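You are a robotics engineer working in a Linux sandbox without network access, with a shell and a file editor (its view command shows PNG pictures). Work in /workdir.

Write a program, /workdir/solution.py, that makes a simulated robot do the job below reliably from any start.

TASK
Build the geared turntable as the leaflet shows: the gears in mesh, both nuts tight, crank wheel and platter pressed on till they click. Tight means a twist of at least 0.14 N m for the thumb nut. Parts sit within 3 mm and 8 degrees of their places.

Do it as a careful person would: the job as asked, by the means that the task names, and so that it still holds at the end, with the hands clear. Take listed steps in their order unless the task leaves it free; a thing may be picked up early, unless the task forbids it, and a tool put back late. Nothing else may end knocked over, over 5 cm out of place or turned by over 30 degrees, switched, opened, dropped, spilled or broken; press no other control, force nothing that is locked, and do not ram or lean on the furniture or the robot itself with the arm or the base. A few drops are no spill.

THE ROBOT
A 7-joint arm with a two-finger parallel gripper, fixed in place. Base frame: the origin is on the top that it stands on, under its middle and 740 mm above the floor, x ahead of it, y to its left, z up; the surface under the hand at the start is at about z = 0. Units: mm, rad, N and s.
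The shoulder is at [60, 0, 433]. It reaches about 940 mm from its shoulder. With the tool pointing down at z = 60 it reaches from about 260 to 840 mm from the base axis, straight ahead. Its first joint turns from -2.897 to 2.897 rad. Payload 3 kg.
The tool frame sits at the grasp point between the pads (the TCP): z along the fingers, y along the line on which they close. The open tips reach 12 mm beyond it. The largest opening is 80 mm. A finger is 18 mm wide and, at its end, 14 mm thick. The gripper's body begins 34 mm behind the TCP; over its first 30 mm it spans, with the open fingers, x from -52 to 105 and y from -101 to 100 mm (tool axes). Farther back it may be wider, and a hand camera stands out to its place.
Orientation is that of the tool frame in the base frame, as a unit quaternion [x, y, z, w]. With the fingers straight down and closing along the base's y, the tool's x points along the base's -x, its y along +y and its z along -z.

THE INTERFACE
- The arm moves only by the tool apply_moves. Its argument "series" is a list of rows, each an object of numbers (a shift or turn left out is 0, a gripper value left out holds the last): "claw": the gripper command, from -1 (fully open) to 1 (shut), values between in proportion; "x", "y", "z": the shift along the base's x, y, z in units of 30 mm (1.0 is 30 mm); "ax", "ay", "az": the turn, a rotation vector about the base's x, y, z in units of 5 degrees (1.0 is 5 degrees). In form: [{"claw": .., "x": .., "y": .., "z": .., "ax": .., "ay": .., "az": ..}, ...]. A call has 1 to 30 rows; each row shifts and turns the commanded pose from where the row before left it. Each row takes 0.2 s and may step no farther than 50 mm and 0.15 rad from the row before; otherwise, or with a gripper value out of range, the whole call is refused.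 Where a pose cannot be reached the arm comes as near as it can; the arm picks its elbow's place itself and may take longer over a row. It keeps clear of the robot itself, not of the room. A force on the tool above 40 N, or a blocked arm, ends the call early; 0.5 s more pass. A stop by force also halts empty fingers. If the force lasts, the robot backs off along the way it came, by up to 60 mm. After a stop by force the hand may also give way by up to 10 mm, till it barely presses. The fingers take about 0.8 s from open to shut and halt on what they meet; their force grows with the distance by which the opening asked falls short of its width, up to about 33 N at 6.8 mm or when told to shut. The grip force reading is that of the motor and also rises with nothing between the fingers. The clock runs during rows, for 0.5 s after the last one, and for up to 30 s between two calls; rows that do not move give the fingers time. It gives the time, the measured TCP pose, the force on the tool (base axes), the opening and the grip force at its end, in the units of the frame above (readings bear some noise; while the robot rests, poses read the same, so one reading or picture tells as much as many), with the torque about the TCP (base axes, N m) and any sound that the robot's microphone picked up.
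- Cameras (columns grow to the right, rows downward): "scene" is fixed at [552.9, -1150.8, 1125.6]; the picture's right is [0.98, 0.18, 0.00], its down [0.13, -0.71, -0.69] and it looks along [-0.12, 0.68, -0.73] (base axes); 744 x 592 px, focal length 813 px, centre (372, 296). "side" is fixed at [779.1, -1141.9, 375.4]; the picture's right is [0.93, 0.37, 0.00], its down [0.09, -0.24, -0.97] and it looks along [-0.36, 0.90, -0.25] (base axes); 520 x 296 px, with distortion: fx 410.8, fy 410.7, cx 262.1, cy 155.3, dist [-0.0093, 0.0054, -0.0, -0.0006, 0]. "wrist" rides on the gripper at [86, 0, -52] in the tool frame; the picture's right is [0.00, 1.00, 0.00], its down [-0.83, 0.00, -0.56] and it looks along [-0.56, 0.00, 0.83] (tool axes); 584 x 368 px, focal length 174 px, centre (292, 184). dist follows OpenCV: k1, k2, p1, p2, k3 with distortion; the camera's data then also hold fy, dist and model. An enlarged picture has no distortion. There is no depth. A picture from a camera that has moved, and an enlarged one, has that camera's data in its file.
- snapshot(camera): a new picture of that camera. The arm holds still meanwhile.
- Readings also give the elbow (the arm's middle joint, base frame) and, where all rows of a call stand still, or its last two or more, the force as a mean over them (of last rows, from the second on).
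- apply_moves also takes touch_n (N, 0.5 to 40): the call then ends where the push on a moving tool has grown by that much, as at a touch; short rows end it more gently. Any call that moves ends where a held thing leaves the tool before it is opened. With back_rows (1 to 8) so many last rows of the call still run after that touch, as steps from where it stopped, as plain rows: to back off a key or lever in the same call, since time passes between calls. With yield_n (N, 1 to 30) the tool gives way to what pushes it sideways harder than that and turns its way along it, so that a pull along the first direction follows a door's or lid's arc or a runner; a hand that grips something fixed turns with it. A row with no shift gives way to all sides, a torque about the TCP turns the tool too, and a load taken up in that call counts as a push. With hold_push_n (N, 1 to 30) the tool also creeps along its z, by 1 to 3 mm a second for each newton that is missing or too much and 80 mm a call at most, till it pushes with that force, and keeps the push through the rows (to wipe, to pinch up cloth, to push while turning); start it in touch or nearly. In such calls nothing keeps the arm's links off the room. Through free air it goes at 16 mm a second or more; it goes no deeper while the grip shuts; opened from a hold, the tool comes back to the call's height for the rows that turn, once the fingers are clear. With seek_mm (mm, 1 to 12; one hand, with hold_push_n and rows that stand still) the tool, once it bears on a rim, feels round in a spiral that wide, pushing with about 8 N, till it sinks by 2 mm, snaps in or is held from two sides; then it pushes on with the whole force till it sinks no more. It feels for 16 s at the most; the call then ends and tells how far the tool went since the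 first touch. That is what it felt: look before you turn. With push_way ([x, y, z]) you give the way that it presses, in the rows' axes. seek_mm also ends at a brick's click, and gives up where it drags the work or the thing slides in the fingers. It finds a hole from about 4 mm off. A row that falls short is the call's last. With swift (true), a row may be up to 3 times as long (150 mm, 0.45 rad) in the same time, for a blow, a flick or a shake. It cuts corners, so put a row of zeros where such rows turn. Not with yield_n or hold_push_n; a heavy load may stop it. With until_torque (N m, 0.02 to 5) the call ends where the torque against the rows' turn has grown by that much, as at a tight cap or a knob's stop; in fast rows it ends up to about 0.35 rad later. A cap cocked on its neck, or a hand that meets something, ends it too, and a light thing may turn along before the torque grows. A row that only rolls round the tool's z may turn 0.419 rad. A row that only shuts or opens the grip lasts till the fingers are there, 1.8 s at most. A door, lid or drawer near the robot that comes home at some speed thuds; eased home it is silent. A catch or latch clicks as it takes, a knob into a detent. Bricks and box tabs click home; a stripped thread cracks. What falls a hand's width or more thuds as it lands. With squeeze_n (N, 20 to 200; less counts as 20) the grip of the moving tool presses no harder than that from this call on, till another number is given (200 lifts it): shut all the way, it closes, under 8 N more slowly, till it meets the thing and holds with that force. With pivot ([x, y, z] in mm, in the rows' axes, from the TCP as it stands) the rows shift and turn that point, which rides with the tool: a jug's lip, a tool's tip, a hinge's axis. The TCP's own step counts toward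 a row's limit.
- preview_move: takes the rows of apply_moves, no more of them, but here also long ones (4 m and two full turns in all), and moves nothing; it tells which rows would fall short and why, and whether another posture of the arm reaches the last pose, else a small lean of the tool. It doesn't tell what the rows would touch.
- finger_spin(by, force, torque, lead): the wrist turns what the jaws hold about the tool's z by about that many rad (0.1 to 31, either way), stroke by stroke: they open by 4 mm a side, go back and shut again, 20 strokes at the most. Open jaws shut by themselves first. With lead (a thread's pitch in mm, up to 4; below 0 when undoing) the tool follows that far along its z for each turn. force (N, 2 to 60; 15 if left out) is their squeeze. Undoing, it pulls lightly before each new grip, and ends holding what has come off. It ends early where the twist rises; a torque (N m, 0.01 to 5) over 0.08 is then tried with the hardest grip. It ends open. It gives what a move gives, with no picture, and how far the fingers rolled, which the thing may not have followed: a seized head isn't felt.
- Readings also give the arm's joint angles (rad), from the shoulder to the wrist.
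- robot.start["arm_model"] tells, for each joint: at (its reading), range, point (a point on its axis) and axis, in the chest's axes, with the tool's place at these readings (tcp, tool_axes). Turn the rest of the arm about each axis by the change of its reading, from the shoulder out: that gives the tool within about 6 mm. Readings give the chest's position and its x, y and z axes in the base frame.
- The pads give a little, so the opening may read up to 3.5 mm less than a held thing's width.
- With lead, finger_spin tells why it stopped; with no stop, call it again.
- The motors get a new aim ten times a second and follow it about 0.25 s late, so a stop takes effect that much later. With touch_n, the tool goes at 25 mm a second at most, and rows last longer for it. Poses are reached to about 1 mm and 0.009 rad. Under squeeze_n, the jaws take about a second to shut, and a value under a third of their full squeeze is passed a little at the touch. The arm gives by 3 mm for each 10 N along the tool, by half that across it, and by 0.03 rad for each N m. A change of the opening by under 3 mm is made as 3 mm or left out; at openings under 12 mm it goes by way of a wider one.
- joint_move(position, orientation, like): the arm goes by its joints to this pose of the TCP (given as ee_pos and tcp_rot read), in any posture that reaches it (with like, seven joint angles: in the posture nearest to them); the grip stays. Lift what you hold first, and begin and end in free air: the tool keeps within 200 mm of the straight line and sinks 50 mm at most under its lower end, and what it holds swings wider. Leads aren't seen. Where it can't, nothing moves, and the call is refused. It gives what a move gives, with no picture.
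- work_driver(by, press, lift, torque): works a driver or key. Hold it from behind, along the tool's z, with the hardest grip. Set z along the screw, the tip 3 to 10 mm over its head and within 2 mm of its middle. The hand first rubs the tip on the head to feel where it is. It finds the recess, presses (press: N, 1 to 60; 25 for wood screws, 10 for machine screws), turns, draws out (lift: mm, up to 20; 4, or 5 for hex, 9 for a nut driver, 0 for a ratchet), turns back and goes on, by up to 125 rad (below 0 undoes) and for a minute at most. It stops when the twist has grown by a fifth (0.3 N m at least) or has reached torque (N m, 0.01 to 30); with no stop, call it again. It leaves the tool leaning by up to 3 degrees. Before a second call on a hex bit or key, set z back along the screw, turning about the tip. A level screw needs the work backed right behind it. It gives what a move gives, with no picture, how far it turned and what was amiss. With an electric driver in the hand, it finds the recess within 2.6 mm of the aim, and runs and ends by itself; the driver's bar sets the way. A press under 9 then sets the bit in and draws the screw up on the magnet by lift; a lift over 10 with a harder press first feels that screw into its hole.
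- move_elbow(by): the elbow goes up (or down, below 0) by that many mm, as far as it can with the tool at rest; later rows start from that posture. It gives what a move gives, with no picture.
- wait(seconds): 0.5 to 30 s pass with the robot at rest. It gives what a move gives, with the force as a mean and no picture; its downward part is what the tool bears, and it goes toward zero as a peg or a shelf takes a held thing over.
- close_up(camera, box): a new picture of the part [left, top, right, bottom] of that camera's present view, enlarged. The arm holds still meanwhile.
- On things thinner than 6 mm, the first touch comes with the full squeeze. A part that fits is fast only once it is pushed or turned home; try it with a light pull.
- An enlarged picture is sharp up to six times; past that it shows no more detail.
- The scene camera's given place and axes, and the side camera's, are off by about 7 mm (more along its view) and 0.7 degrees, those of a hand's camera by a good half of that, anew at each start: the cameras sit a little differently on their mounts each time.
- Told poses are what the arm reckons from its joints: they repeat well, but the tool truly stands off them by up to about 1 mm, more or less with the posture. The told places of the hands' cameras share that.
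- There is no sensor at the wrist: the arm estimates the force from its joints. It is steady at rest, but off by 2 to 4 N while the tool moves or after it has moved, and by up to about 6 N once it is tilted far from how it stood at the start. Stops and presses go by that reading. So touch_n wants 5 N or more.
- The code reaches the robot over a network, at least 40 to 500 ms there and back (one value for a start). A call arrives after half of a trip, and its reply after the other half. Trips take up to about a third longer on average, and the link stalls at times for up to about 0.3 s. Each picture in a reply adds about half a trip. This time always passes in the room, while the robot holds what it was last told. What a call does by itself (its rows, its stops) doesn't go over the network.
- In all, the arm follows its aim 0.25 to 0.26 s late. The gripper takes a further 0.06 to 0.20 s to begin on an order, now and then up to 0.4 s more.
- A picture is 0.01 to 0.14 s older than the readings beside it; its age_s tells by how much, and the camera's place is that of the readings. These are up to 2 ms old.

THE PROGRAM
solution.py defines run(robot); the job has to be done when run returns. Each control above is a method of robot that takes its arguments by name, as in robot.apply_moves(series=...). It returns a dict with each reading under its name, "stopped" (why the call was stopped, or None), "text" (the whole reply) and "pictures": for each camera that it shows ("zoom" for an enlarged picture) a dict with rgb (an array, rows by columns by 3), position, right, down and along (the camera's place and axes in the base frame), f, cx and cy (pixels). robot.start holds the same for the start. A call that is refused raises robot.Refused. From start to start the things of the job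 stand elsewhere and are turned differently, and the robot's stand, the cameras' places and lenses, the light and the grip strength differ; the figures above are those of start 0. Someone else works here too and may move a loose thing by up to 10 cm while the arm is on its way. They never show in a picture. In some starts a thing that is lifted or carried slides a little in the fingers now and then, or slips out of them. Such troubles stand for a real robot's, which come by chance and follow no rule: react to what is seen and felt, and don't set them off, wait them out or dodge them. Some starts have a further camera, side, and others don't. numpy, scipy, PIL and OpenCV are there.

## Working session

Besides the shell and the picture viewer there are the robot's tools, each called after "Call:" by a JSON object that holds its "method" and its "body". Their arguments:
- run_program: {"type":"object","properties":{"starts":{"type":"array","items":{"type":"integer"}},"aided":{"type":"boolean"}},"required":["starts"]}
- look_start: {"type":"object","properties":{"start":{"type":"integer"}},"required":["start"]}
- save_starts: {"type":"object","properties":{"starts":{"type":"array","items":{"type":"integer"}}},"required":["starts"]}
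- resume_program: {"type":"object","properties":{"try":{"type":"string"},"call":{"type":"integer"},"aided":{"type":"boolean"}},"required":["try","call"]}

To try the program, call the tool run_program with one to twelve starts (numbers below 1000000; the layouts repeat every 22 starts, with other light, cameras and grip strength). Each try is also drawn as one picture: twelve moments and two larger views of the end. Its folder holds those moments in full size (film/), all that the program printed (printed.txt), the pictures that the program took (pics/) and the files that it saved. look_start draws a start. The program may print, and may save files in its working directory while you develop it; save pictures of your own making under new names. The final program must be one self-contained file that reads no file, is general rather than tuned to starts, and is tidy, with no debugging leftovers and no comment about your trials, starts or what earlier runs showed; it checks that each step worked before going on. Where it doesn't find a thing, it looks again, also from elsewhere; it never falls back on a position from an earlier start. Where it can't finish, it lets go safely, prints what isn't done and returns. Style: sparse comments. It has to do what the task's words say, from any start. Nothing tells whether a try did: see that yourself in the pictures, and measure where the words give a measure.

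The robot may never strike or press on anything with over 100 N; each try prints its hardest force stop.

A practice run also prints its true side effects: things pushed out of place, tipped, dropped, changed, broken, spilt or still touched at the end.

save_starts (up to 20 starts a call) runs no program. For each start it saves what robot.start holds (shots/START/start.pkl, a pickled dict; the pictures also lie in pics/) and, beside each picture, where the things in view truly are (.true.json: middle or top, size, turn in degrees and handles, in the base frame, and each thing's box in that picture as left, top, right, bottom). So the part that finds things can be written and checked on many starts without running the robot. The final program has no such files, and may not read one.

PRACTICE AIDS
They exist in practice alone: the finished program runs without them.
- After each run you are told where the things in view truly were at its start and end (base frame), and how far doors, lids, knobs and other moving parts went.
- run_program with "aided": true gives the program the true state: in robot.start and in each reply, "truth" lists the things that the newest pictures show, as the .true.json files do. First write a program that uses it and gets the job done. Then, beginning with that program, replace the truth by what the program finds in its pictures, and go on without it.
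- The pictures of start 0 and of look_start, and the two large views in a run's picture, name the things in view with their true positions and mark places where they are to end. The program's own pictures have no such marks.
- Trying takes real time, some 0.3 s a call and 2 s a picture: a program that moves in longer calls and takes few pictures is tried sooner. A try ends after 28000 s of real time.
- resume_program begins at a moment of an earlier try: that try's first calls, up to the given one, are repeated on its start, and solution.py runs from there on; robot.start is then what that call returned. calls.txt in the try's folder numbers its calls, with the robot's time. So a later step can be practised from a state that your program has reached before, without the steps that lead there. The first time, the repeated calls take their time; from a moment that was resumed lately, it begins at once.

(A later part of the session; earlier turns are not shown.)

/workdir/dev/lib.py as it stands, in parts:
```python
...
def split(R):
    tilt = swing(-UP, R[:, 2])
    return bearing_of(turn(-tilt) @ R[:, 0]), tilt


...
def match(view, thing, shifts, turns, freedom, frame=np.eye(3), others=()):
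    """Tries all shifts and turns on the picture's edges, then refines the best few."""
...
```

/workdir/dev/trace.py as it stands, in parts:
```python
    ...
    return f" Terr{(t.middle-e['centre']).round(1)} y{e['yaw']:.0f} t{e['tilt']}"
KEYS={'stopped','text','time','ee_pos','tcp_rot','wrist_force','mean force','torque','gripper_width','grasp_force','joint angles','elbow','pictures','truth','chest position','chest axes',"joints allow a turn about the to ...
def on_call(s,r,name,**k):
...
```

Call:
{"method": "run_program", "body": {"starts": [0,6], "aided": true}}

```text
start 0: the program ran to its end; ended at 1792 s after 971 calls; force stops 1, the hardest at 40 N; side effects: none; picture: runs/029_start0/film.png
truly, at the start (base frame, mm): thrust bearing middle [555.0, -379.0, 4.0], turned -173.0 degrees; bridge pillar middle [696.0, -320.0, 18.0], turned -110.0 degrees; thrust bearing middle [480.0, -413.0, 4.0], turned -3.0 degrees; bridge pillar middle [604.0, -370.0, 18.0], turned 149.0 degrees; short spacer middle [364.0, -84.0, 8.0], turned 49.0 degrees; long spacer middle [657.0, -406.0, 13.0], turned 14.0 degrees; drive gear middle [325.0, 25.0, 24.0], turned -24.0 degrees; double gear middle [299.0, -121.0, 9.0], turned -78.0 degrees; double gear middle [311.0, -362.0, 9.0], turned -77.0 degrees; platter gear middle [229.0, -285.0, 15.0], turned 164.0 degrees; gear bridge middle [597.0, -166.0, 15.0], turned -35.0 degrees; thumb nut middle [630.0, -314.0, 6.0], turned -46.0 degrees; thumb nut middle [697.0, -252.0, 6.0], turned -27.0 degrees; crank wheel middle [409.0, -38.0, 20.0], turned -36.0 degrees; platter middle [790.0, -392.0, 10.0], turned 174.0 degrees; leaflet middle [655.0, 35.0, 133.0], turned -51.0 degrees
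truly, at the end (base frame, mm): thrust bearing middle [465.0, -212.0, 14.0], turned -158.0 degrees; bridge pillar middle [545.0, -290.0, 27.0], turned -111.0 degrees; thrust bearing middle [439.0, -187.0, 13.0], turned 23.0 degrees; bridge pillar middle [411.0, -160.0, 27.0], turned 157.0 degrees; short spacer middle [491.0, -238.0, 18.0], turned 24.0 degrees; long spacer middle [517.0, -263.0, 22.0], turned 23.0 degrees; drive gear middle [438.0, -186.0, 40.0], turned -52.0 degrees; double gear middle [491.0, -238.0, 34.0], turned -77.0 degrees; double gear middle [465.0, -212.0, 26.0], turned -47.0 degrees; platter gear middle [517.0, -263.0, 49.0], turned -166.0 degrees; gear bridge middle [477.0, -225.0, 47.0], turned -44.0 degrees; thumb nut middle [411.0, -160.0, 56.0], turned -134.0 degrees; thumb nut middle [545.0, -290.0, 56.0], turned -30.0 degrees; crank wheel middle [438.0, -186.0, 74.0], turned -52.0 degrees; platter middle [517.0, -263.0, 63.0], turned 134.0 degrees; turntable base middle [478.0, -225.0, 32.0], turned -44.0 degrees
The turntable is built.
15 built; troubles 1 t 1792.1

start 6: the program ran to its end; ended at 2004 s after 964 calls; force stops 0; side effects: none; picture: runs/029_start6/film.png
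truly, at the start (base frame, mm): thrust bearing middle [617.0, 3.0, 4.0], turned 117.0 degrees; bridge pillar middle [558.0, 6.0, 18.0], turned -156.0 degrees; thrust bearing middle [643.0, 138.0, 4.0], turned -21.0 degrees; bridge pillar middle [813.0, 349.0, 18.0], turned -176.0 degrees; short spacer middle [646.0, 69.0, 8.0], turned 88.0 degrees; long spacer middle [516.0, 165.0, 13.0], turned 168.0 degrees; drive gear middle [254.0, 102.0, 24.0], turned 152.0 degrees; double gear middle [326.0, 96.0, 9.0], turned -9.0 degrees; double gear middle [329.0, 201.0, 9.0], turned 72.0 degrees; platter gear middle [352.0, 284.0, 15.0], turned -70.0 degrees; gear bridge middle [518.0, 347.0, 15.0], turned -14.0 degrees; thumb nut middle [677.0, 338.0, 6.0], turned -4.0 degrees; thumb nut middle [802.0, 120.0, 6.0], turned 144.0 degrees; crank wheel middle [227.0, 355.0, 20.0], turned 47.0 degrees; platter middle [750.0, 312.0, 10.0], turned -26.0 degrees; turntable base middle [550.0, 230.0, 32.0], turned 0.0 degrees
truly, at the end (base frame, mm): thrust bearing middle [491.0, 219.0, 13.0], turned 157.0 degrees; bridge pillar middle [453.0, 217.0, 27.0], turned -116.0 degrees; thrust bearing middle [528.0, 220.0, 13.0], turned 3.0 degrees; bridge pillar middle [638.0, 224.0, 27.0], turned 177.0 degrees; short spacer middle [564.0, 221.0, 18.0], turned 108.0 degrees; long spacer middle [601.0, 223.0, 22.0], turned -106.0 degrees; drive gear middle [491.0, 218.0, 40.0], turned 110.0 degrees; double gear middle [564.0, 221.0, 34.0], turned 2.0 degrees; double gear middle [528.0, 220.0, 25.0], turned 59.0 degrees; platter gear middle [601.0, 223.0, 49.0], turned -91.0 degrees; gear bridge middle [546.0, 221.0, 47.0], turned 2.0 degrees; thumb nut middle [453.0, 217.0, 56.0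], turned -47.0 degrees; thumb nut middle [639.0, 224.0, 56.0], turned 67.0 degrees; crank wheel middle [491.0, 218.0, 74.0], turned -10.0 degrees; platter middle [601.0, 223.0, 63.0], turned -91.0 degrees; turntable base middle [546.0, 221.0, 32.0], turned 2.0 degrees
The turntable is built.
15 built; troubles 1 t 2003.7
```

```bash
cd /workdir; grep -v "  hand\|  base0" runs/029_start0/log.txt | cut -c1-215 | sed -n '2,14p;60,200p' | grep -v "LINEUP\|line/lower"
```

```text
[74 c73 v44] SURVEY leaflet [582. -28.   0.] n=15 plage:0.84 thunu:0.85 crawh:0.74 thunu:0.79 plapl:0.90 douge:0.83 lonsp:0.83 pilpi:0.81 pilpi:0.81 douge:0.80 shosp:0.89 bribr:0.75 thrbe:0.66 thrbe:0.73 drige:0.69
[80 c76 v45]   base6 [-0.34 -0.05] -0.00 m0.69
[116 c105 v54]   lower 37: 5.3 F0
[126 c106 v54]    seek/g  row 2: it sank and bears again, or is held from two sides {'the tool went since the first touch': [-2.9, -0.3, -5.8]} p[ 442.7 -188.    50.3] F[-1. -1.  9.] w16.7
[126 c106 v54]   SEEK foot36.6 F7
[127 c107 v54]   lower 10: 26.6 F1
[149 c121 v54]   press 10.0: 0.0 F18/32
[158 c128 v55]   base6 [ 0.26 -0.12] 0.39 m0.71
[158 c129 v56] INSPECT thrust bearing [0.32 0.31 0.12] y-44.7 m0.73 Terr[0.9 0.  0.2] y23 t1
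[161 c132 v57]   base6 [ 0.02 -0.34] -0.07 m0.65
[259 c197 v68]    line/move  None {'stops so far': '1, the hardest at 40 N'} p[ 493.5 -239.3  112.7] F[-2.  1. -0.] w79.8
[259 c198 v69]   base6 [0.21 0.05] -0.06 m0.66
[264 c201 v69]    line/move  None {'stops so far': '1, the hardest at 40 N'} p[364.2 -84.   96.5] F[-1. -1.  0.] w79.8
[264 c202 v69]    line_up/g  None {'stops so far': '1, the hardest at 40 N'} p[364.2 -84.   96.5] F[-1. -1.  0.] w79.8
[268 c207 v72]    line/move  None {'stops so far': '1, the hardest at 40 N'} p[365.2 -83.9  96.1] F[-2. -1.  0.] w79.8
[269 c208 v72]    pick/fetch  None {'stops so far': '1, the hardest at 40 N'} p[365.1 -83.9  96.6] F[-2. -1.  0.] w27.3
[270 c209 v72]    line/move  None {'stops so far': '1, the hardest at 40 N'} p[364.3 -83.8  73. ] F[-2. -0.  2.] w27.3
[275 c210 v72]    pick/fetch  None {'stops so far': '1, the hardest at 40 N'} p[365.  -83.7  19.2] F[-1. -2.  0.] w27.3
[276 c212 v73]    pick/fetch  None {'stops so far': '1, the hardest at 40 N'} p[365.  -83.7  19.3] F[-1. -2.  0.] w12.8
[280 c214 v74]    pick/fetch  None {'stops so far': '1, the hardest at 40 N'} p[364.7 -83.9  96.5] F[-1. -1. -1.] w12.8
[283 c217 v75]    line/move  None {'stops so far': '1, the hardest at 40 N'} p[ 491.3 -237.8   94.3] F[-2.  2.  0.] w12.8
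[284 c218 v75]    line/move  None {'stops so far': '1, the hardest at 40 N'} p[ 491.1 -238.    90.4] F[-1.  1.  2.] w12.8
[287 c221 v77]    line/move  None {'stops so far': '1, the hardest at 40 N'} p[ 491.5 -238.2   77.2] F[-0.  1.  1.] w12.8
[289 c222 v77]   lower 49: 5.2 F0
[298 c223 v77]    seek/g  row 2: it sank and bears again, or is held from two sides {'the tool went since the first touch': [2.4, -2.1, -45.6], 'stops so far': '1, the hardest at 40 N'} p[ 494.4 -240.5   28.3] F[-1.
[298 c223 v77]   SEEK foot8.9 F5
[299 c224 v77]   lower 10: -0.3 F-1
[299 c224 v77]   press 10.0: -0.3 F-1/12
[300 c225 v77]    ease/let_go  None {'stops so far': '1, the hardest at 40 N'} p[ 494.4 -240.5   29.1] F[ 0. -1. -0.] w12.4
[301 c226 v77]    let_go/drive_home  None {'stops so far': '1, the hardest at 40 N'} p[ 494.4 -240.6   29.1] F[ 0. -1. -0.] w26.4
[303 c227 v77]    line/move  None {'stops so far': '1, the hardest at 40 N'} p[ 494.2 -240.2   44.1] F[-2. -0. -2.] w26.4
[305 c228 v77]    line/move  None {'stops so far': '1, the hardest at 40 N'} p[ 494.  -240.3  111.8] F[-1.  0. -2.] w26.4
[306 c229 v77]    let_go/drive_home  None {'stops so far': '1, the hardest at 40 N'} p[ 494.  -240.3  111.6] F[-1.  0. -2.] w79.8
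[308 c230 v77]    line/move  None {'stops so far': '1, the hardest at 40 N'} p[ 493.7 -239.4  112.1] F[-0.  1. -1.] w79.8
[308 c231 v78]   base6 [-0.22 -0.01] -0.02 m0.67
[308 c232 v79] INSPECT short spacer [-0.13 -0.24  0.22] y-44.7 m0.87 Terr[0.4 0.4 0.8] y24 t0
[311 c234 v79]    line/move  None {'stops so far': '1, the hardest at 40 N'} p[ 519.5 -265.1  112.3] F[-2.  1. -1.] w79.8
[311 c235 v80]   base6 [ 0.25 -0.03] -0.04 m0.74
[315 c238 v80]    line/move  None {'stops so far': '1, the hardest at 40 N'} p[ 657.5 -406.6  101.7] F[-1.  1. -1.] w79.8
[316 c239 v80]    line_up/g  None {'stops so far': '1, the hardest at 40 N'} p[ 657.5 -406.6  101.8] F[-1.  1. -1.] w79.8
[320 c245 v84]    line/move  None {'stops so far': '1, the hardest at 40 N'} p[ 657.5 -406.6  101.8] F[-1.  1. -1.] w79.8
[321 c246 v84]    pick/fetch  None {'stops so far': '1, the hardest at 40 N'} p[ 657.9 -405.8  101.5] F[-1.  0. -0.] w27.5
[322 c247 v84]    line/move  None {'stops so far': '1, the hardest at 40 N'} p[ 657.5 -406.2   78.3] F[-2. -0.  0.] w27.5
[324 c248 v84]    settle/pick  None {'stops so far': '1, the hardest at 40 N'} p[ 657.7 -405.8   78.2] F[-2. -1.  0.] w27.5
[328 c249 v84]    pick/fetch  None {'stops so far': '1, the hardest at 40 N'} p[ 657.9 -405.5   24.4] F[-1.  0.  1.] w27.5
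[330 c250 v84]    settle/pick  None {'stops so far': '1, the hardest at 40 N'} p[ 658.2 -406.7   23.4] F[-1.  1. -0.] w27.5
[331 c252 v85]    pick/fetch  None {'stops so far': '1, the hardest at 40 N'} p[ 658.2 -406.7   23.4] F[-1.  1. -0.] w12.5
[334 c254 v86]    pick/fetch  None {'stops so far': '1, the hardest at 40 N'} p[ 657.8 -406.3  101.8] F[-1. -0. -1.] w12.5
[337 c257 v87]    line/move  None {'stops so far': '1, the hardest at 40 N'} p[ 518.5 -268.4   98.2] F[ 0. -0. -0.] w12.5
[338 c258 v87]    line/move  None {'stops so far': '1, the hardest at 40 N'} p[ 518.7 -267.8   81.4] F[-2.  1.  2.] w12.5
[341 c261 v89]    line/move  None {'stops so far': '1, the hardest at 40 N'} p[ 518.4 -267.8   68.8] F[-1. -1.  3.] w12.5
[343 c262 v89]    settle/thread_on  None {'stops so far': '1, the hardest at 40 N'} p[ 518.4 -267.8   68.8] F[-1. -0.  3.] w12.5
[345 c263 v89]   lower 37: 5.7 F-1
[351 c264 v89]    seek/g  row 2: it sank and bears again, or is held from two sides {'the tool went since the first touch': [1.1, 2.3, -33.0], 'stops so far': '1, the hardest at 40 N'} p[ 520.  -265.6   32.6] F[-2. 
[351 c264 v89]   SEEK foot9.5 F3
[352 c265 v89]   lower 10: -0.5 F-2
[352 c265 v89]   press 10.0: -0.5 F-2/12
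[353 c266 v89]    ease/let_go  None {'stops so far': '1, the hardest at 40 N'} p[ 520.  -265.6   32.6] F[-1.  0.  1.] w12.5
[354 c267 v89]    let_go/drive_home  None {'stops so far': '1, the hardest at 40 N'} p[ 520.  -265.7   32.6] F[-1.  0.  1.] w25.5
[356 c268 v89]    line/move  None {'stops so far': '1, the hardest at 40 N'} p[ 519.7 -265.8   47.3] F[-1.  1. -3.] w25.5
[358 c269 v89]    line/move  None {'stops so far': '1, the hardest at 40 N'} p[ 520.  -265.5  112.1] F[-1. -0. -2.] w25.5
[360 c270 v89]    let_go/drive_home  None {'stops so far': '1, the hardest at 40 N'} p[ 520.  -265.5  112. ] F[-1. -0. -2.] w79.9
[361 c271 v89]    line/move  None {'stops so far': '1, the hardest at 40 N'} p[ 520.2 -265.9  113. ] F[-1. -1. -2.] w79.9
[361 c272 v90]   base6 [ 0.04 -0.03] 0.06 m0.72
[361 c273 v91] INSPECT long spacer [-0.05 -0.1  -0.01] y-44.6 m0.81 Terr[ 0.7 -0.4  1.1] y23 t0
[365 c275 v91]    line/move  None {'stops so far': '1, the hardest at 40 N'} p[ 442.1 -188.4  112.8] F[ 0. -1.  0.] w79.9
[365 c276 v92]   base6 [-0.32  0.08] 0.00 m0.70
[369 c279 v92]    line/move  None {'stops so far': '1, the hardest at 40 N'} p[331.   25.2 110.3] F[-1. -1.  1.] w79.9
[370 c280 v92]    line_up/g  None {'stops so far': '1, the hardest at 40 N'} p[331.1  25.2 110.3] F[-1. -1.  1.] w79.9
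[373 c284 v94]    line/move  None {'stops so far': '1, the hardest at 40 N'} p[331.1  25.2 110.3] F[-1. -1.  1.] w79.9
[374 c285 v94]    pick/fetch  None {'stops so far': '1, the hardest at 40 N'} p[331.1  25.3 110.3] F[-1. -1.  1.] w27.0
[375 c286 v94]    line/move  None {'stops so far': '1, the hardest at 40 N'} p[329.   25.6  87. ] F[-2.  1.  0.] w27.0
[380 c287 v94]    pick/fetch  None {'stops so far': '1, the hardest at 40 N'} p[325.3  25.2  32.7] F[-1. -0.  1.] w27.0
[382 c289 v95]    pick/fetch  None {'stops so far': '1, the hardest at 40 N'} p[325.3  25.2  32.7] F[-1. -0.  1.] w13.0
[385 c291 v96]    pick/fetch  None {'stops so far': '1, the hardest at 40 N'} p[331.1  25.9 110.4] F[-1. -1. -1.] w13.0
[388 c294 v97]    line/move  None {'stops so far': '1, the hardest at 40 N'} p[ 443.  -190.4  107.8] F[-1.  1.  1.] w13.0
[390 c295 v97]    line/move  None {'stops so far': '1, the hardest at 40 N'} p[ 442.9 -190.3   91.6] F[-1. -0.  2.] w13.0
[393 c298 v99]    line/move  None {'stops so far': '1, the hardest at 40 N'} p[ 443.3 -190.4   79.4] F[-0.  1.  2.] w13.0
[394 c299 v99]    settle/thread_on  None {'stops so far': '1, the hardest at 40 N'} p[ 443.2 -190.3   78.3] F[0. 1. 2.] w13.0
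[396 c300 v99]   lower 37: 5.4 F-2
[401 c301 v99]    seek/g  row 2: it sank and bears again, or is held from two sides {'the tool went since the first touch': [-1.3, 2.3, -25.5], 'stops so far': '1, the hardest at 40 N'} p[ 442.  -188.3   49.7] F[-1.
[401 c301 v99]   SEEK foot16.9 F3
[403 c302 v99]   lower 17: -0.1 F-1
[403 c302 v99]   press 17.0: -0.1 F-1/12
[404 c303 v99]    ease/let_go  None {'stops so far': '1, the hardest at 40 N'} p[ 442.  -188.4   49.7] F[-1.  1.  0.] w13.0
[405 c304 v99]    let_go/drive_home  None {'stops so far': '1, the hardest at 40 N'} p[ 442.  -188.4   49.7] F[-1.  1.  0.] w26.0
[406 c305 v99]    line/move  None {'stops so far': '1, the hardest at 40 N'} p[ 442.3 -188.8   64.9] F[-1.  0. -2.] w26.0
[409 c306 v99]    line/move  None {'stops so far': '1, the hardest at 40 N'} p[ 442.3 -188.9  112.2] F[-1. -0. -2.] w26.0
[410 c307 v99]    let_go/drive_home  None {'stops so far': '1, the hardest at 40 N'} p[ 442.3 -189.   112.1] F[-1. -0. -2.] w80.0
[412 c308 v99]    line/move  None {'stops so far': '1, the hardest at 40 N'} p[ 442.3 -189.   112.1] F[-1. -0. -2.] w80.0
[412 c309 v100]   base6 [ 0.39 -0.26] -0.11 m0.69
[412 c310 v101] INSPECT drive gear [-0.43  0.01  0.75] y5.1 m0.68 Terr[ 0.6 -0.2  0.9] y-55 t1
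[415 c312 v101]    line/move  None {'stops so far': '1, the hardest at 40 N'} p[ 467.4 -213.8  112.8] F[-2.  1. -0.] w80.0
[415 c313 v102]   base6 [-0.26  0.41] 0.05 m0.68
[419 c316 v102]    line/move  None {'stops so far': '1, the hardest at 40 N'} p[ 311.1 -363.   100.1] F[ 1.  0. -1.] w80.0
[420 c317 v102]    line_up/g  None {'stops so far': '1, the hardest at 40 N'} p[ 311.1 -363.   100.1] F[ 1.  0. -1.] w80.0
[423 c321 v104]    line/move  None {'stops so far': '1, the hardest at 40 N'} p[ 311.1 -363.   100.1] F[ 1.  0. -1.] w80.0
[424 c322 v104]    pick/fetch  None {'stops so far': '1, the hardest at 40 N'} p[ 311.1 -363.1  100.1] F[ 1.  0. -1.] w40.0
[425 c323 v104]    line/move  None {'stops so far': '1, the hardest at 40 N'} p[ 311.8 -362.4   76.7] F[-0.  0.  0.] w40.0
[430 c324 v104]    pick/fetch  None {'stops so far': '1, the hardest at 40 N'} p[ 311.7 -362.8   22.1] F[0. 1. 2.] w40.0
[431 c326 v105]    pick/fetch  None {'stops so far': '1, the hardest at 40 N'} p[ 311.6 -362.8   22.1] F[0. 1. 2.] w26.4
[434 c328 v106]    pick/fetch  None {'stops so far': '1, the hardest at 40 N'} p[ 311.9 -362.6   99.6] F[ 0. -2. -1.] w26.4
[438 c331 v107]    line/move  None {'stops so far': '1, the hardest at 40 N'} p[ 470.9 -213.    97.4] F[-2. -1. -0.] w26.4
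[439 c332 v107]    line/move  None {'stops so far': '1, the hardest at 40 N'} p[ 470.2 -213.3   93.4] F[-2. -0.  1.] w26.4
[442 c335 v109]    line/move  None {'stops so far': '1, the hardest at 40 N'} p[ 470.8 -213.2   80.5] F[-1. -0.  1.] w26.4
[444 c336 v109]   lower 49: 5.2 F-0
[451 c337 v109]    seek/g  row 2: it sank and bears again, or is held from two sides {'the tool went since the first touch': [-2.9, -0.7, -37.2], 'stops so far': '1, the hardest at 40 N'} p[ 468.2 -214.    39.4] F[-
[451 c337 v109]   SEEK foot16.8 F4
[452 c338 v109]   lower 17: -0.2 F-1
[452 c338 v109]   press 17.0: -0.2 F-1/12
[454 c339 v109]    ease/let_go  None {'stops so far': '1, the hardest at 40 N'} p[ 468.3 -213.9   39.4] F[-0. -1.  0.] w26.4
[455 c340 v109]    let_go/drive_home  None {'stops so far': '1, the hardest at 40 N'} p[ 468.3 -213.9   39.4] F[-0. -1.  0.] w39.4
[456 c341 v109]    line/move  None {'stops so far': '1, the hardest at 40 N'} p[ 468.2 -213.5   54. ] F[-0. -0. -2.] w39.4
[458 c342 v109]    line/move  None {'stops so far': '1, the hardest at 40 N'} p[ 468.3 -214.1  112.1] F[-2.  0. -1.] w39.4
[460 c343 v109]    let_go/drive_home  None {'stops so far': '1, the hardest at 40 N'} p[ 468.2 -214.1  112. ] F[-2.  0. -1.] w79.4
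[461 c344 v109]    line/move  None {'stops so far': '1, the hardest at 40 N'} p[ 468.3 -213.9  112.4] F[-2. -1. -0.] w79.4
[461 c345 v110]   base6 [-0.08 -0.33] -0.08 m0.70
[461 c346 v111] INSPECT double gear [-0.07  0.34  0.47] y-17.5 m0.74 Terr[0.8 0.3 0.6] y-47 t0
[464 c348 v111]    line/move  None {'stops so far': '1, the hardest at 40 N'} p[ 493.9 -239.8  113.1] F[-2.  0.  1.] w79.4
[464 c349 v112]   base6 [0.35 0.09] 0.13 m0.72
[469 c352 v112]    line/move  None {'stops so far': '1, the hardest at 40 N'} p[ 299.2 -121.2   99.9] F[ 1. -1.  0.] w79.4
[470 c353 v112]    line_up/g  None {'stops so far': '1, the hardest at 40 N'} p[ 299.3 -121.2   99.9] F[ 1. -1.  0.] w79.4
[472 c357 v114]    line/move  None {'stops so far': '1, the hardest at 40 N'} p[ 299.3 -121.2   99.9] F[ 1. -1.  0.] w79.4
[474 c358 v114]    pick/fetch  None {'stops so far': '1, the hardest at 40 N'} p[ 299.3 -121.2   99.9] F[ 1. -1.  0.] w40.4
[475 c359 v114]    line/move  None {'stops so far': '1, the hardest at 40 N'} p[ 299.1 -121.6   76. ] F[ 0. -0. -0.] w40.4
[476 c360 v114]    settle/pick  None {'stops so far': '1, the hardest at 40 N'} p[ 299.6 -121.4   76.6] F[-0. -1. -1.] w40.4
[480 c361 v114]    pick/fetch  None {'stops so far': '1, the hardest at 40 N'} p[ 299.8 -121.9   22. ] F[-0. -0.  1.] w40.4
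[482 c362 v114]    settle/pick  None {'stops so far': '1, the hardest at 40 N'} p[ 299.4 -120.9   22.1] F[-0. -1.  1.] w40.4
[483 c363 v114]    settle/pick  None {'stops so far': '1, the hardest at 40 N'} p[ 299.8 -121.9   22. ] F[-0. -1.  0.] w40.4
[484 c364 v114]    settle/pick  None {'stops so far': '1, the hardest at 40 N'} p[ 299.  -121.7   22. ] F[-0. -1. -0.] w40.4
[486 c366 v115]    pick/fetch  None {'stops so far': '1, the hardest at 40 N'} p[ 298.9 -121.6   22. ] F[-0. -1. -0.] w26.4
[489 c368 v116]    pick/fetch  None {'stops so far': '1, the hardest at 40 N'} p[ 298.8 -121.1   99.9] F[-1. -1. -2.] w26.4
[492 c371 v117]    line/move  None {'stops so far': '1, the hardest at 40 N'} p[ 493.  -237.    98.3] F[-2. -0. -1.] w26.4
[494 c372 v117]    line/move  None {'stops so far': '1, the hardest at 40 N'} p[ 492.8 -237.    93.8] F[-1. -1.  0.] w26.4
[497 c375 v119]    line/move  None {'stops so far': '1, the hardest at 40 N'} p[ 493.4 -236.3   81.1] F[-0. -1. -0.] w26.4
[498 c376 v119]    settle/thread_on  None {'stops so far': '1, the hardest at 40 N'} p[ 493.7 -237.4   81. ] F[-1. -1.  0.] w26.4
[499 c377 v119]    settle/thread_on  None {'stops so far': '1, the hardest at 40 N'} p[ 493.8 -237.5   80.9] F[-1. -0. -0.] w26.4
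[501 c378 v119]    settle/thread_on  None {'stops so far': '1, the hardest at 40 N'} p[ 493.4 -236.3   79.5] F[-1. -1.  0.] w26.4
```

View /workdir/runs/029_start0/film.png

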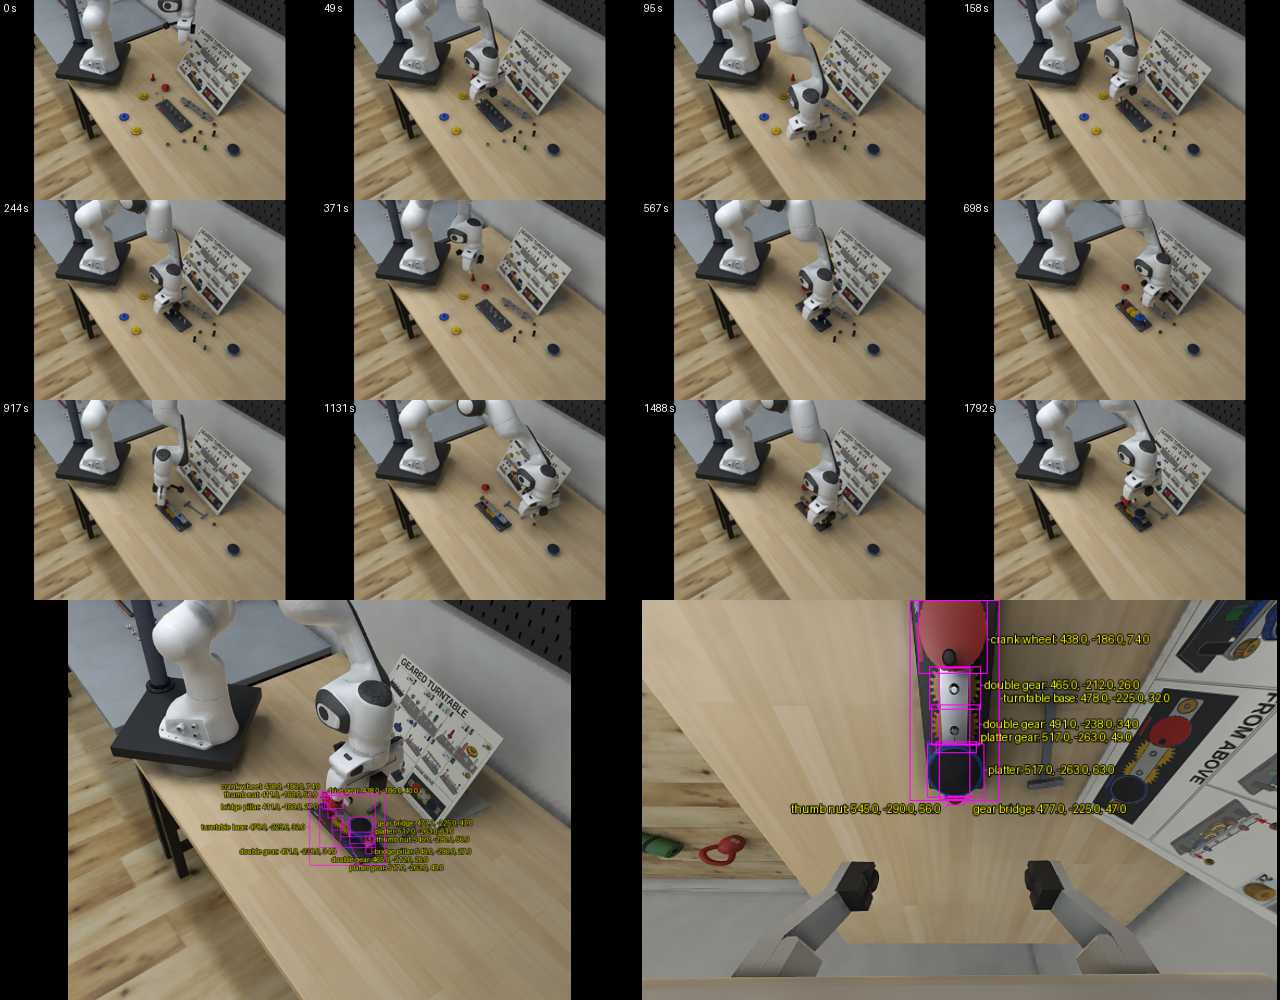

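```bash
cd /workdir; sed -i "s/KEYS={'stopped',/KEYS={'stops so far','stopped',/" dev/trace.py; cat > dev/lg.py <<'E'
import sys,re
run=sys.argv[1]; pat=sys.argv[2] if len(sys.argv)>2 else 'TROUBLE'
lo,hi=(map(int,sys.argv[3].split('-')) if len(sys.argv)>3 else (0,1e9))
for l in open(f'/workdir/runs/{run}/log.txt'):
    l=re.sub(r",? ?'stops so far': '[^']*'","",l.rstrip())
    if re.search(r"\S+/\S+  None \{\}",l): continue
    l=l.replace('it sank and bears again, or is held from two sides','sank').replace("'the tool went since the first touch': ",'').replace('the twist at the wrist rose to the torque asked for','twist').replace('the torque grew by the amount asked','torque')
    m=re.match(r'\[(\d+) c(\d+)',l)
    if m and lo<=int(m[2])<=hi and re.search(pat,l): print(re.sub(' +',' ',l)[:190])
E
python3 dev/lg.py 029_start0 'thrust|press|lower|row' 165-196; echo; python3 dev/lg.py 029_start0 'TROUBLE|finger_spin|TIGHT|INSPECT|heard|SEEK|press|lower|stroke|base6' 560-999
```

```text
[208 c166 v66] line/lower row 7: touch {} p[ 469.2 -211.4 68.1] F[-0. -0. 2.] w16.8
[208 c166 v66] lower 49: 5.5 F2
[216 c167 v66] seek/g row 2: sank {[-1.7, -2.6, -5.1]} p[ 467.7 -214.2 63. ] F[0. 0. 9.] w16.7
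[217 c168 v66] line/lower row 3: touch {} p[ 467.7 -214.2 63. ] F[ 0. -1. 3.] w16.7
[217 c168 v66] lower 10: 39.4 F3
[247 c187 v66] press 10.0: 0.5 F23/32
[256 c195 v68] INSPECT thrust bearing [0.2 0.26 1.1 ] y-44.6 m0.69 Terr[0. 0.1 1.2] y-158 t0

[780 c577 v169] line/lower row 7: touch {} p[ 414.4 -158.6 77.2] F[-1. -2. 2.] w19.0
[780 c577 v169] lower 58: 5.4 F2
[785 c578 v169] SEEK foot56.3 F8
[787 c579 v169] line/lower row 4: touch {} p[ 414.2 -160.8 70.1] F[ 0. -1. 4.] w18.8
[787 c579 v169] lower 50.5: 5.8 F4
[848 c580 v169] drive_home/build finger_spin None {, 'fingers rolled': 17.977, 'strokes': 7} p[ 414. -160.5 66.6] F[-0. 0. 0.] w29.8
[917 c581 v169] drive_home/build finger_spin None {, 'fingers rolled': 18.413, 'strokes': 7} p[ 413.6 -160.9 63.9] F[-2. -0. -2.] w29.8
[967 c582 v169] drive_home/build finger_spin twist {, 'fingers rolled': 8.674, 'strokes': 5} p[ 412.3 -160.7 63.1] F[-1. 0. 0.] w29.8
[977 c590 v170] base6 [-1.96 -0.62] 0.25 m0.73
[977 c591 v171] INSPECT thumb nut [ 0.19 -0.02 -0.29] y-44.4 m0.84 Terr[0.4 0.1 0.3] y-135 t0
[1025 c610 v171] stroke/tighten row 9: torque {} p[ 412.3 -161.1 64.7] F[-2. -0. -1.] w18.8
[1028 c612 v171] TIGHT False
[1037 c619 v172] base6 [-0.14 -0.18] -0.05 m0.72
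[1037 c620 v173] INSPECT thumb nut [ 0.32 -0.03 -0.27] y-44.4 m0.86 Terr[1.3 0.1 0.4] y-135 t0
[1073 c635 v173] stroke/tighten row 24: torque {} p[ 411.8 -161.2 64.7] F[-2. -2. -0.] w18.8
[1098 c645 v173] stroke/tighten row 9: torque {} p[ 412.2 -160.8 64.6] F[-1. -0. 0.] w18.8
[1104 c649 v173] stroke/tighten row 4: torque {} p[ 412.2 -160.8 64.3] F[-2. -2. 1.] w18.9
[1109 c653 v173] TIGHT True
[1118 c660 v174] base6 [-0.14 -0.05] 0.01 m0.73
[1118 c661 v175] INSPECT thumb nut [ 0.3 -0.02 -0.21] y-44.4 m0.85 Terr[1.2 0.1 0.4] y-135 t0
[1122 c664 v176] base6 [0.57 0.29] -0.06 m0.84
[1154 c689 v183] line/lower row 9: touch {} p[ 542.4 -291. 77.7] F[-2. 0. 2.] w19.0
[1154 c689 v183] lower 58: 5.4 F1
[1158 c690 v183] SEEK foot56.2 F8
[1160 c691 v183] line/lower row 4: touch {} p[ 544.5 -290.7 70.5] F[-2. -0. 3.] w18.9
[1160 c691 v183] lower 50.5: 5.7 F3
[1221 c692 v183] drive_home/build finger_spin None {, 'fingers rolled': 17.802, 'strokes': 7} p[ 545.2 -290.2 67.7] F[-1. -1. -0.] w30.8
[1280 c693 v183] drive_home/build finger_spin None {, 'fingers rolled': 15.708, 'strokes': 6} p[ 544.7 -290. 64.3] F[-1. -1. 0.] w29.8
[1342 c694 v183] drive_home/build finger_spin twist {, 'fingers rolled': 6.597, 'strokes': 8} p[ 545.7 -289.4 64. ] F[-1. -2. 1.] w29.8
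[1352 c702 v184] base6 [-1.1 0.17] 0.32 m0.81
[1352 c703 v185] INSPECT thumb nut [0.27 0.16 0.12] y-44.1 m0.80 Terr[ 1.1 -0.5 0.7] y-20 t0
[1405 c725 v185] TIGHT False
[1413 c732 v186] base6 [-0.01 -0.13] -0.12 m0.80
[1413 c733 v187] INSPECT thumb nut [0.24 0.04 0.01] y-44.3 m0.78 Terr[0.7 0.2 0.6] y-23 t0
[1466 c756 v187] TIGHT False
[1475 c763 v188] base6 [0.22 0.23] 0.08 m0.81
[1475 c764 v189] INSPECT thumb nut [ 0.28 -0.03 -0.06] y-44.2 m0.80 Terr[1.1 0.2 0.6] y-25 t0
[1532 c790 v189] stroke/tighten row 2: torque {} p[ 545.2 -290. 65.2] F[-1. -2. -0.] w18.8
[1542 c796 v189] TIGHT False
[1550 c803 v190] base6 [0.11 0.3 ] -0.29 m0.80
[1550 c804 v191] INSPECT thumb nut [ 0.3 0.13 -0.05] y-44.5 m0.83 Terr[1.2 0.1 0.6] y-28 t0
[1601 c826 v191] stroke/tighten row 3: torque {} p[ 545.3 -290.2 64.6] F[-1. -1. -0.] w18.8
[1606 c830 v191] stroke/tighten row 3: torque {} p[ 545.4 -290.2 64.4] F[-1. -1. 0.] w18.8
[1608 c832 v191] TIGHT True
[1615 c837 v191] TROUBLE the thumb nut does not get to its seat @build
[1632 c854 v199] base6 [-0.17 -0.12] 0.07 m0.80
[1632 c855 v200] INSPECT thumb nut [ 0.4 0.16 -0.09] y-44.4 m0.80 Terr[1.1 0.2 0.5] y-30 t0
[1636 c858 v201] base6 [-0.01 -0.34] 0.23 m0.73
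[1665 c881 v209] line/lower row 8: touch {} p[ 438.8 -189.8 86.7] F[-0. -1. 1.] w46.7
[1665 c881 v209] lower 58: 6.1 F0
[1671 c882 v209] SEEK foot54.8 F6
[1673 c883 v209] lower 53: 1.7 F4
[1677 c886 v209] press/g None {'heard': 'snap'} p[ 440.3 -187.3 75.9] F[-5. 1. 20.] w46.7
[1677 c886 v209] press 50.0: 3.3 F19/35
[1680 c888 v209] press 52.0: 1.2 F24/23
[1689 c895 v210] base6 [-0.17 -0.01] -0.02 m0.67
[1689 c896 v211] INSPECT crank wheel [0.32 0.03 0.14] y-50.4 m0.76 Terr[ 1.1 -0.9 -0.7] y-52 t0
[1694 c899 v212] base6 [0.02 0.04] 0.01 m0.72
[1761 c951 v224] line/lower row 8: touch {} p[ 520.3 -265. 85.8] F[-1. -2. 0.] w56.6
[1761 c951 v224] lower 58: 6.1 F1
[1766 c952 v224] SEEK foot55.2 F8
[1768 c953 v224] lower 53: 2.0 F6
[1771 c955 v224] press/g None {'heard': 'snap'} p[ 518.8 -263.8 75.5] F[-5. 1. 17.] w56.6
[1771 c955 v224] press 50.0: 3.8 F18/35
[1773 c956 v224] press 52.0: 1.8 F22/22
[1783 c964 v225] base6 [ 0.37 -0.03] -0.11 m0.62
[1783 c965 v226] INSPECT platter [0.47 0.16 0.92] y-44.3 m0.90 Terr[ 1. -0.6 1.5] y134 t0
```

```bash
cd /workdir; cat dev/exp4.py | head -24; for r in 022 023 024; do echo $r; cut -c1-200 runs/${r}_start2/printed.txt | head -22; done; python3 dev/lg.py 029_start6 'TROUBLE|finger_spin|TIGHT|heard|stroke' 
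```

```text
def nut(robot,p):
    t=min([t for t in robot.snapshot(camera='wrist').get('truth',[]) if 'nut' in t['name']],key=lambda t:norm(t['centre']-p)); return t['yaw'],t['centre'][2]
def run(robot):
    b=restore(robot); arm=b.arm
    try:
        step=STEPS[11]; h=b.home_heading()
        g=Pose(b.seat(step,64.5),tool_axes(h)); b.travel(g.raised_to(100)); arm.open_to(32); b.move(g,speed=40,rest=2); arm.settle(g)
        print(nut(robot,g.p))
        for q in (.1,.15,.2,.25,.3,.4,.5):
            out=[]
            for w in (30,0):
                arm.open_to(w); h0=split(arm.pose.R)[0]
                arm.follow([Pose(arm.aim.p,about_z(-.04*k)@arm.aim.R) for k in range(1,26)],until_torque=q)
                out.append((round(wrap(split(arm.pose.R)[0]-h0),2),bool(arm.stopped),arm.reply['torque'][2]))
                arm.open_to(30); b.move(g,rest=1); arm.settle(g)
            print(q,out,nut(robot,g.p))
        for k in range(3):
            arm.open_to(0); arm.follow([Pose(arm.aim.p,about_z(.04*k)@arm.aim.R) for k in range(1,26)]); print('undo',nut(robot,g.p)); arm.open_to(30); b.move(g,rest=1)
        for k in range(5):
            arm.open_to(0); arm.follow([Pose(arm.aim.p,about_z(-.04*k)@arm.aim.R) for k in range(1,26)]); print('do',nut(robot,g.p)); arm.open_to(30); b.move(g,rest=1)
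    except Exception: print(traceback.format_exc()[-700:])
    dump(b)
022
[('bridg', [617.0, 291.0, 27.0], 120.0), ('thumb', [618.0, 291.0, 56.0], -16.0), ('turnt', [552.0, 226.0, 32.0], -135.0)]
0.2 {'fingers rolled': 3.002, 'strokes': 3} None [617.3, 291.2, 63.2] [-0.18, 0.16, -0.01] 983.0
[('bridg', [618.0, 291.0, 27.0], 120.0), ('thumb', [618.0, 291.0, 56.0], -16.0), ('turnt', [552.0, 226.0, 32.0], -135.0)]
0.2 {'fingers rolled': 1.833, 'strokes': 4} the twist at the wrist rose to the torque asked for [620.1, 290.6, 62.6] [-0.25, 0.12, 0.04] 1015.9
[('bridg', [617.0, 291.0, 27.0], 120.0), ('thumb', [618.0, 291.0, 55.0], -30.0), ('turnt', [552.0, 225.0, 32.0], -135.0)]
0.25 {'fingers rolled': 3.002, 'strokes': 3} None [618.8, 288.4, 63.4] [0.03, 0.0, -0.12] 1042.5
[('bridg', [618.0, 289.0, 27.0], 120.0), ('bridg', [485.0, 159.0, 27.0], -159.0), ('thumb', [392.0, 3.0, 6.0], -45.0), ('thumb', [619.0, 289.0, 56.0], -36.0), ('turnt', [552.0, 224.0, 32.0], -136.0)]
0.3 {'fingers rolled': 3.002, 'strokes': 4} None [619.6, 288.1, 63.9] [-0.22, 0.04, -0.09] 1069.7
[('bridg', [619.0, 287.0, 27.0], 119.0), ('bridg', [485.0, 159.0, 27.0], -160.0), ('thumb', [392.0, 3.0, 6.0], -45.0), ('thumb', [620.0, 287.0, 56.0], -36.0), ('turnt', [553.0, 223.0, 32.0], -136.0)]
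0.35 {'fingers rolled': 3.002, 'strokes': 6} None [618.9, 289.2, 64.3] [-0.03, -0.14, -0.11] 1112.6
[('bridg', [620.0, 288.0, 27.0], 119.0), ('thumb', [620.0, 288.0, 56.0], -36.0), ('turnt', [553.0, 224.0, 32.0], -136.0)]
0.4 {'fingers rolled': 3.002, 'strokes': 3} None [620.0, 288.5, 64.2] [-0.03, 0.18, -0.17] 1130.8
[('bridg', [620.0, 288.0, 27.0], 119.0), ('bridg', [485.0, 159.0, 27.0], -160.0), ('thumb', [392.0, 3.0, 6.0], -45.0), ('thumb', [620.0, 288.0, 56.0], -36.0), ('turnt', [553.0, 224.0, 32.0], -136.0)]
0.5 {'fingers rolled': 3.002, 'strokes': 5} None [619.5, 288.7, 64.4] [-0.11, 0.02, -0.02] 1164.4
[('bridg', [620.0, 288.0, 27.0], 119.0), ('thumb', [620.0, 288.0, 56.0], -36.0), ('turnt', [553.0, 224.0, 32.0], -136.0)]
0.7 {'fingers rolled': 2.304, 'strokes': 5} it turns too hard, or the strokes slip, at about 0.50 N m [619.9, 288.9, 64.3] [-0.32, 0.06, -0.08] 1198.1
[('bridg', [620.0, 288.0, 27.0], 119.0), ('bridg', [485.0, 159.0, 27.0], -160.0), ('thumb', [620.0, 288.0, 56.0], -36.0), ('turnt', [553.0, 224.0, 32.0], -136.0)]
023
base [0.2  0.35 0.03] ax[   0.    0. 1000.] yaw-0.2 0.4184131281995997
{'stopped in row 12': "the force on the tool changed by as much as was asked; the commanded pose now lies on the row's line, as far along as the tool got"} stopped in row 12: the force on the tool cha
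{'fingers rolled': 18.675, 'strokes': 7} None [485.2, 159.7, 64.8] [-0.05, 0.08, 0.05] 1062.4
[('thumb', [486.0, 159.0, 59.0], 0.0), ('thumb', [618.0, 291.0, 56.0], -16.0), ('turnt', [552.0, 225.0, 32.0], -135.0)]
{'fingers rolled': 15.708, 'strokes': 6} None [486.2, 160.7, 62.9] [0.09, 0.01, -0.07] 1123.1
[('thumb', [486.0, 159.0, 56.0], -172.0), ('thumb', [617.0, 291.0, 56.0], -15.0), ('turnt', [552.0, 225.0, 32.0], -135.0)]
{'fingers rolled': 13.352, 'strokes': 7} the twist at the wrist rose to the torque asked for [483.8, 160.2, 62.8] [0.0, 0.24, -0.21] 1193.9
[('thumb', [484.0, 159.0, 56.0], -139.0), ('thumb', [617.0, 290.0, 56.0], -13.0), ('turnt', [551.0, 225.0, 32.0], -135.0)]
{'fingers rolled': 1.501, 'strokes': 2} None [484.5, 159.3, 63.4] [-0.16, 0.16, 0.06] 1202.8
[('thumb', [484.0, 159.0, 56.0], -139.0), ('thumb', [617.0, 290.0, 56.0], -13.0), ('turnt', [550.0, 224.0, 32.0], -135.0)]
{'fingers rolled': 1.501, 'strokes': 3} None [483.9, 160.0, 63.0] [0.05, 0.05, -0.18] 1219.4
[('thumb', [484.0, 159.0, 56.0], -139.0), ('thumb', [617.0, 290.0, 56.0], -13.0), ('turnt', [550.0, 224.0, 32.0], -135.0)]
{'fingers rolled': 1.501, 'strokes': 2} None [483.5, 159.0, 63.5] [0.15, 0.15, -0.05] 1242.0
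[('thumb', [484.0, 159.0, 56.0], 153.0), ('thumb', [617.0, 290.0, 56.0], -12.0), ('turnt', [550.0, 224.0, 32.0], -135.0)]
base [ 1.85 -0.29 -0.08] ax[   0.    0. 1000.] yaw-0.2 0.49445585882040205
024
(-12.0, 56.0)
0 w 18.9 43.7 [0.16, 0.17, -0.01, 0.12, 0.06, 0.29] 0.13 (-12.0, 56.0) [0.8 1.2 1.2]
  free [-0.22, -0.1, 0.07, -0.16, -0.15, -0.19] -0.12
1 w 18.9 43.6 [0.28, 0.01, 0.15, -0.04, 0.14, 0.15] 0.12 (-12.0, 56.0) [1.7 0.5 1.3]
  free [-0.02, -0.08, -0.03, -0.2, -0.09, 0.04] -0.06
2 w 18.9 43.7 [0.25, 0.11, 0.17, 0.14, 0.05, 0.14] 0.14 (-12.0, 56.0) [ 0.6 -0.3  1.7]
  free [-0.05, -0.19, 0.03, -0.02, -0.06, -0.03] -0.05
3 w 18.9 43.9 [0.21, 0.18, 0.03, 0.14, 0.15, 0.1] 0.14 (-12.0, 56.0) [0.4 0.  0.1]
  free [-0.11, -0.05, -0.02, -0.32, 0.06, -0.13] -0.1
4 w 18.9 44.3 [0.13, 0.06, 0.17, 0.24, 0.13, 0.11] 0.14 (-12.0, 56.0) [-2.   1.2  1.6]
  free [-0.03, -0.1, -0.03, -0.02, -0.07, -0.25] -0.08
5 w 18.9 44.0 [0.4, 0.14, 0.08, -0.01, 0.26, 0.0] 0.14 (-12.0, 56.0) [-0.3  0.5  0.2]
  free [-0.12, 0.04, -0.09, -0.13, 0.09, -0.1] -0.05
[1115 c659 v205] drive_home/build finger_spin None {'fingers rolled': 17.802, 'strokes': 7} p[456. 225.5 67.9] F[-0. -2. 1.] w29.8
[1175 c660 v205] drive_home/build finger_spin None {'fingers rolled': 15.708, 'strokes': 6} p[455.6 224.5 65.1] F[-1. -0. 1.] w29.8
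[1209 c661 v205] drive_home/build finger_spin twist {'fingers rolled': 4.102, 'strokes': 4} p[455.9 225.2 65.3] F[1. 0. 0.] w29.9
[1288 c698 v207] stroke/tighten row 3: torque p[456.1 224.8 63.7] F[-1. 1. -2.] w18.7
[1297 c704 v207] stroke/tighten row 4: torque p[456. 224.9 63. ] F[0. 1. 1.] w18.7
[1300 c706 v207] TIGHT True
[1423 c745 v218] drive_home/build finger_spin None {'fingers rolled': 17.628, 'strokes': 7} p[640.5 229.1 67.4] F[-0. -0. 2.] w29.8
[1484 c746 v218] drive_home/build finger_spin None {'fingers rolled': 15.708, 'strokes': 6} p[640.4 226.8 64.2] F[-1. 1. 1.] w29.9
[1550 c747 v218] drive_home/build finger_spin None {'fingers rolled': 11.676, 'strokes': 7} p[639.9 225.5 63.5] F[ 1. -0. 2.] w29.9
[1589 c748 v218] drive_home/build finger_spin twist {'fingers rolled': 5.201, 'strokes': 5} p[640.8 225.2 63.2] F[-0. 0. 1.] w29.9
[1665 c782 v221] stroke/tighten row 6: torque p[641.1 225. 63. ] F[1. 0. 1.] w18.7
[1676 c788 v221] stroke/tighten row 6: torque p[641. 225.3 63.6] F[-1. 1. 1.] w18.7
[1681 c791 v221] TIGHT True
[1763 c833 v232] press/g None {'heard': 'snap'} p[490.2 217.9 74.1] F[ 0. -1. 21.] w46.5
[1895 c897 v247] TROUBLE the platter does not find its post @thread_on<build
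[1978 c948 v262] press/g None {'heard': 'snap'} p[602.1 222.5 74.1] F[-7. -3. 20.] w56.5
```

```bash
cd /workdir; for r in 021 022 023 024 025 026; do echo $r $(wc -l < runs/${r}_start2/calls.txt); grep -v "^[0-9]* [0-9.]* s [a-z_]*$" runs/${r}_start2/calls.txt | head -3; done; head -3 runs/024_start2/calls.txt; sed -n '/^def run/,$p' runs/024_start2/solution.py | head -24; cut -c1-150 runs/025_start2/printed.txt | head -12;  python3 dev/lg.py 029_start6 '.' 872-948 | grep -v "hand\|base0" | head -30
```

```text
021 684
022 672
023 703
024 804
025 834
026 822
1 0.8 s apply_moves
2 1.0 s preview_move
3 5.2 s apply_moves
def run(robot):
    b=restore(robot); arm=b.arm
    try:
        step=STEPS[11]; h=b.home_heading()
        g=Pose(b.seat(step,64.5),tool_axes(h)); b.travel(g.raised_to(100)); arm.open_to(32); b.move(g,speed=40,rest=2); arm.settle(g)
        print(nut(robot,g.p))
        for k in range(6):
            arm.open_to(0); q=[]
            for j in range(6):
                arm.follow([Pose(arm.aim.p,about_z(-.25)@arm.aim.R)]); q.append(arm.reply['torque'][2])
            print(k,'w',arm.width,arm.reply['grasp_force'],q,round(np.mean(q),2),nut(robot,g.p),arm.force)
            arm.open_to(30); q=[]
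            for j in range(6):
                arm.follow([Pose(arm.aim.p,about_z(.25)@arm.aim.R)]); q.append(arm.reply['torque'][2])
            print('  free',q,round(np.mean(q),2))
    except Exception: print(traceback.format_exc()[-700:])
    dump(b)
(-12.0, 56.0)
0.1 [(np.float64(-0.07), True, 0.07), (np.float64(-0.01), True, -0.47)] (-12.0, 56.0)
0.15 [(np.float64(-0.09), True, -0.22), (np.float64(-0.02), True, -0.2)] (-12.0, 56.0)
0.2 [(np.float64(-1.0), False, -0.11), (np.float64(-0.02), True, -0.13)] (-13.0, 56.0)
0.25 [(np.float64(-0.84), True, -0.04), (np.float64(-0.05), True, -0.46)] (-12.0, 56.0)
0.3 [(np.float64(-0.99), False, -0.18), (np.float64(-0.25), True, -0.12)] (-12.0, 56.0)
0.4 [(np.float64(-1.0), False, -0.2), (np.float64(-0.29), True, -0.06)] (-12.0, 56.0)
0.5 [(np.float64(-1.0), False, -0.17), (np.float64(-0.82), True, 0.14)] (-12.0, 56.0)
undo (-11.0, 56.0)
undo (-10.0, 56.0)
undo (-9.0, 56.0)
do (-9.0, 56.0)
[1832 c877 v243] line/lower row 8: touch p[604.2 221.6 85. ] F[-1. -0. 1.] w56.4
[1832 c877 v243] lower 58: 6.0 F1
[1848 c878 v243] seek/g row 2: sank {[-1.5, -1.2, -1.2]} p[602.5 220.3 83.4] F[-0. -1. 8.] w56.4
[1848 c878 v243] SEEK foot62.4 F8
[1863 c887 v245] line/lower row 9: touch p[603.2 221.8 84.4] F[ 0. -1. 2.] w56.4
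[1863 c887 v245] lower 58: 5.4 F1
[1872 c888 v245] seek/g row 2: sank {[-3.7, -2.4, 1.5]} p[599.7 219. 84.5] F[-3. 1. 9.] w56.4
[1872 c888 v245] SEEK foot63.5 F8
[1884 c895 v247] line/lower row 10: touch p[603. 221.4 83.2] F[-2. 1. 1.] w56.4
[1884 c895 v247] lower 58: 4.2 F0
[1893 c896 v247] seek/g row 2: sank {[-3.1, -2.2, 0.9]} p[600.2 219.4 83.7] F[-3. 1. 8.] w56.4
[1893 c896 v247] SEEK foot62.7 F7
[1895 c897 v247] TROUBLE the platter does not find its post @thread_on<build
[1909 c905 v247] ASIDE
[1913 c913 v253] RECOVERED
[1922 c916 v254] base6 [ 0.06 -0.21] -0.21 m0.70
[1922 c917 v255] INSPECT platter None
[1930 c924 v257] LINEUP platter [611.7 83.7 -0.8] t[0. 0.] y-46.2 m0.93 lean0 plainTrue Terr[-0.3 -0.3 -0.8] y-72 t0
[1965 c943 v262] line/lower row 9: touch p[603.2 220.4 84.7] F[0. 1. 1.] w56.5
[1965 c943 v262] lower 58: 6.2 F1
[1971 c944 v262] seek/g row 2: sank {[-2.7, 1.6, -8.7]} p[600.8 222.6 75.7] F[-1. -0. 8.] w56.5
[1971 c944 v262] SEEK foot55.2 F8
[1973 c945 v262] lower 53: 2.1 F6
[1978 c948 v262] press/g None {'heard': 'snap'} p[602.1 222.5 74.1] F[-7. -3. 20.] w56.5
[1978 c948 v262] press 50.0: 3.6 F20/35
```

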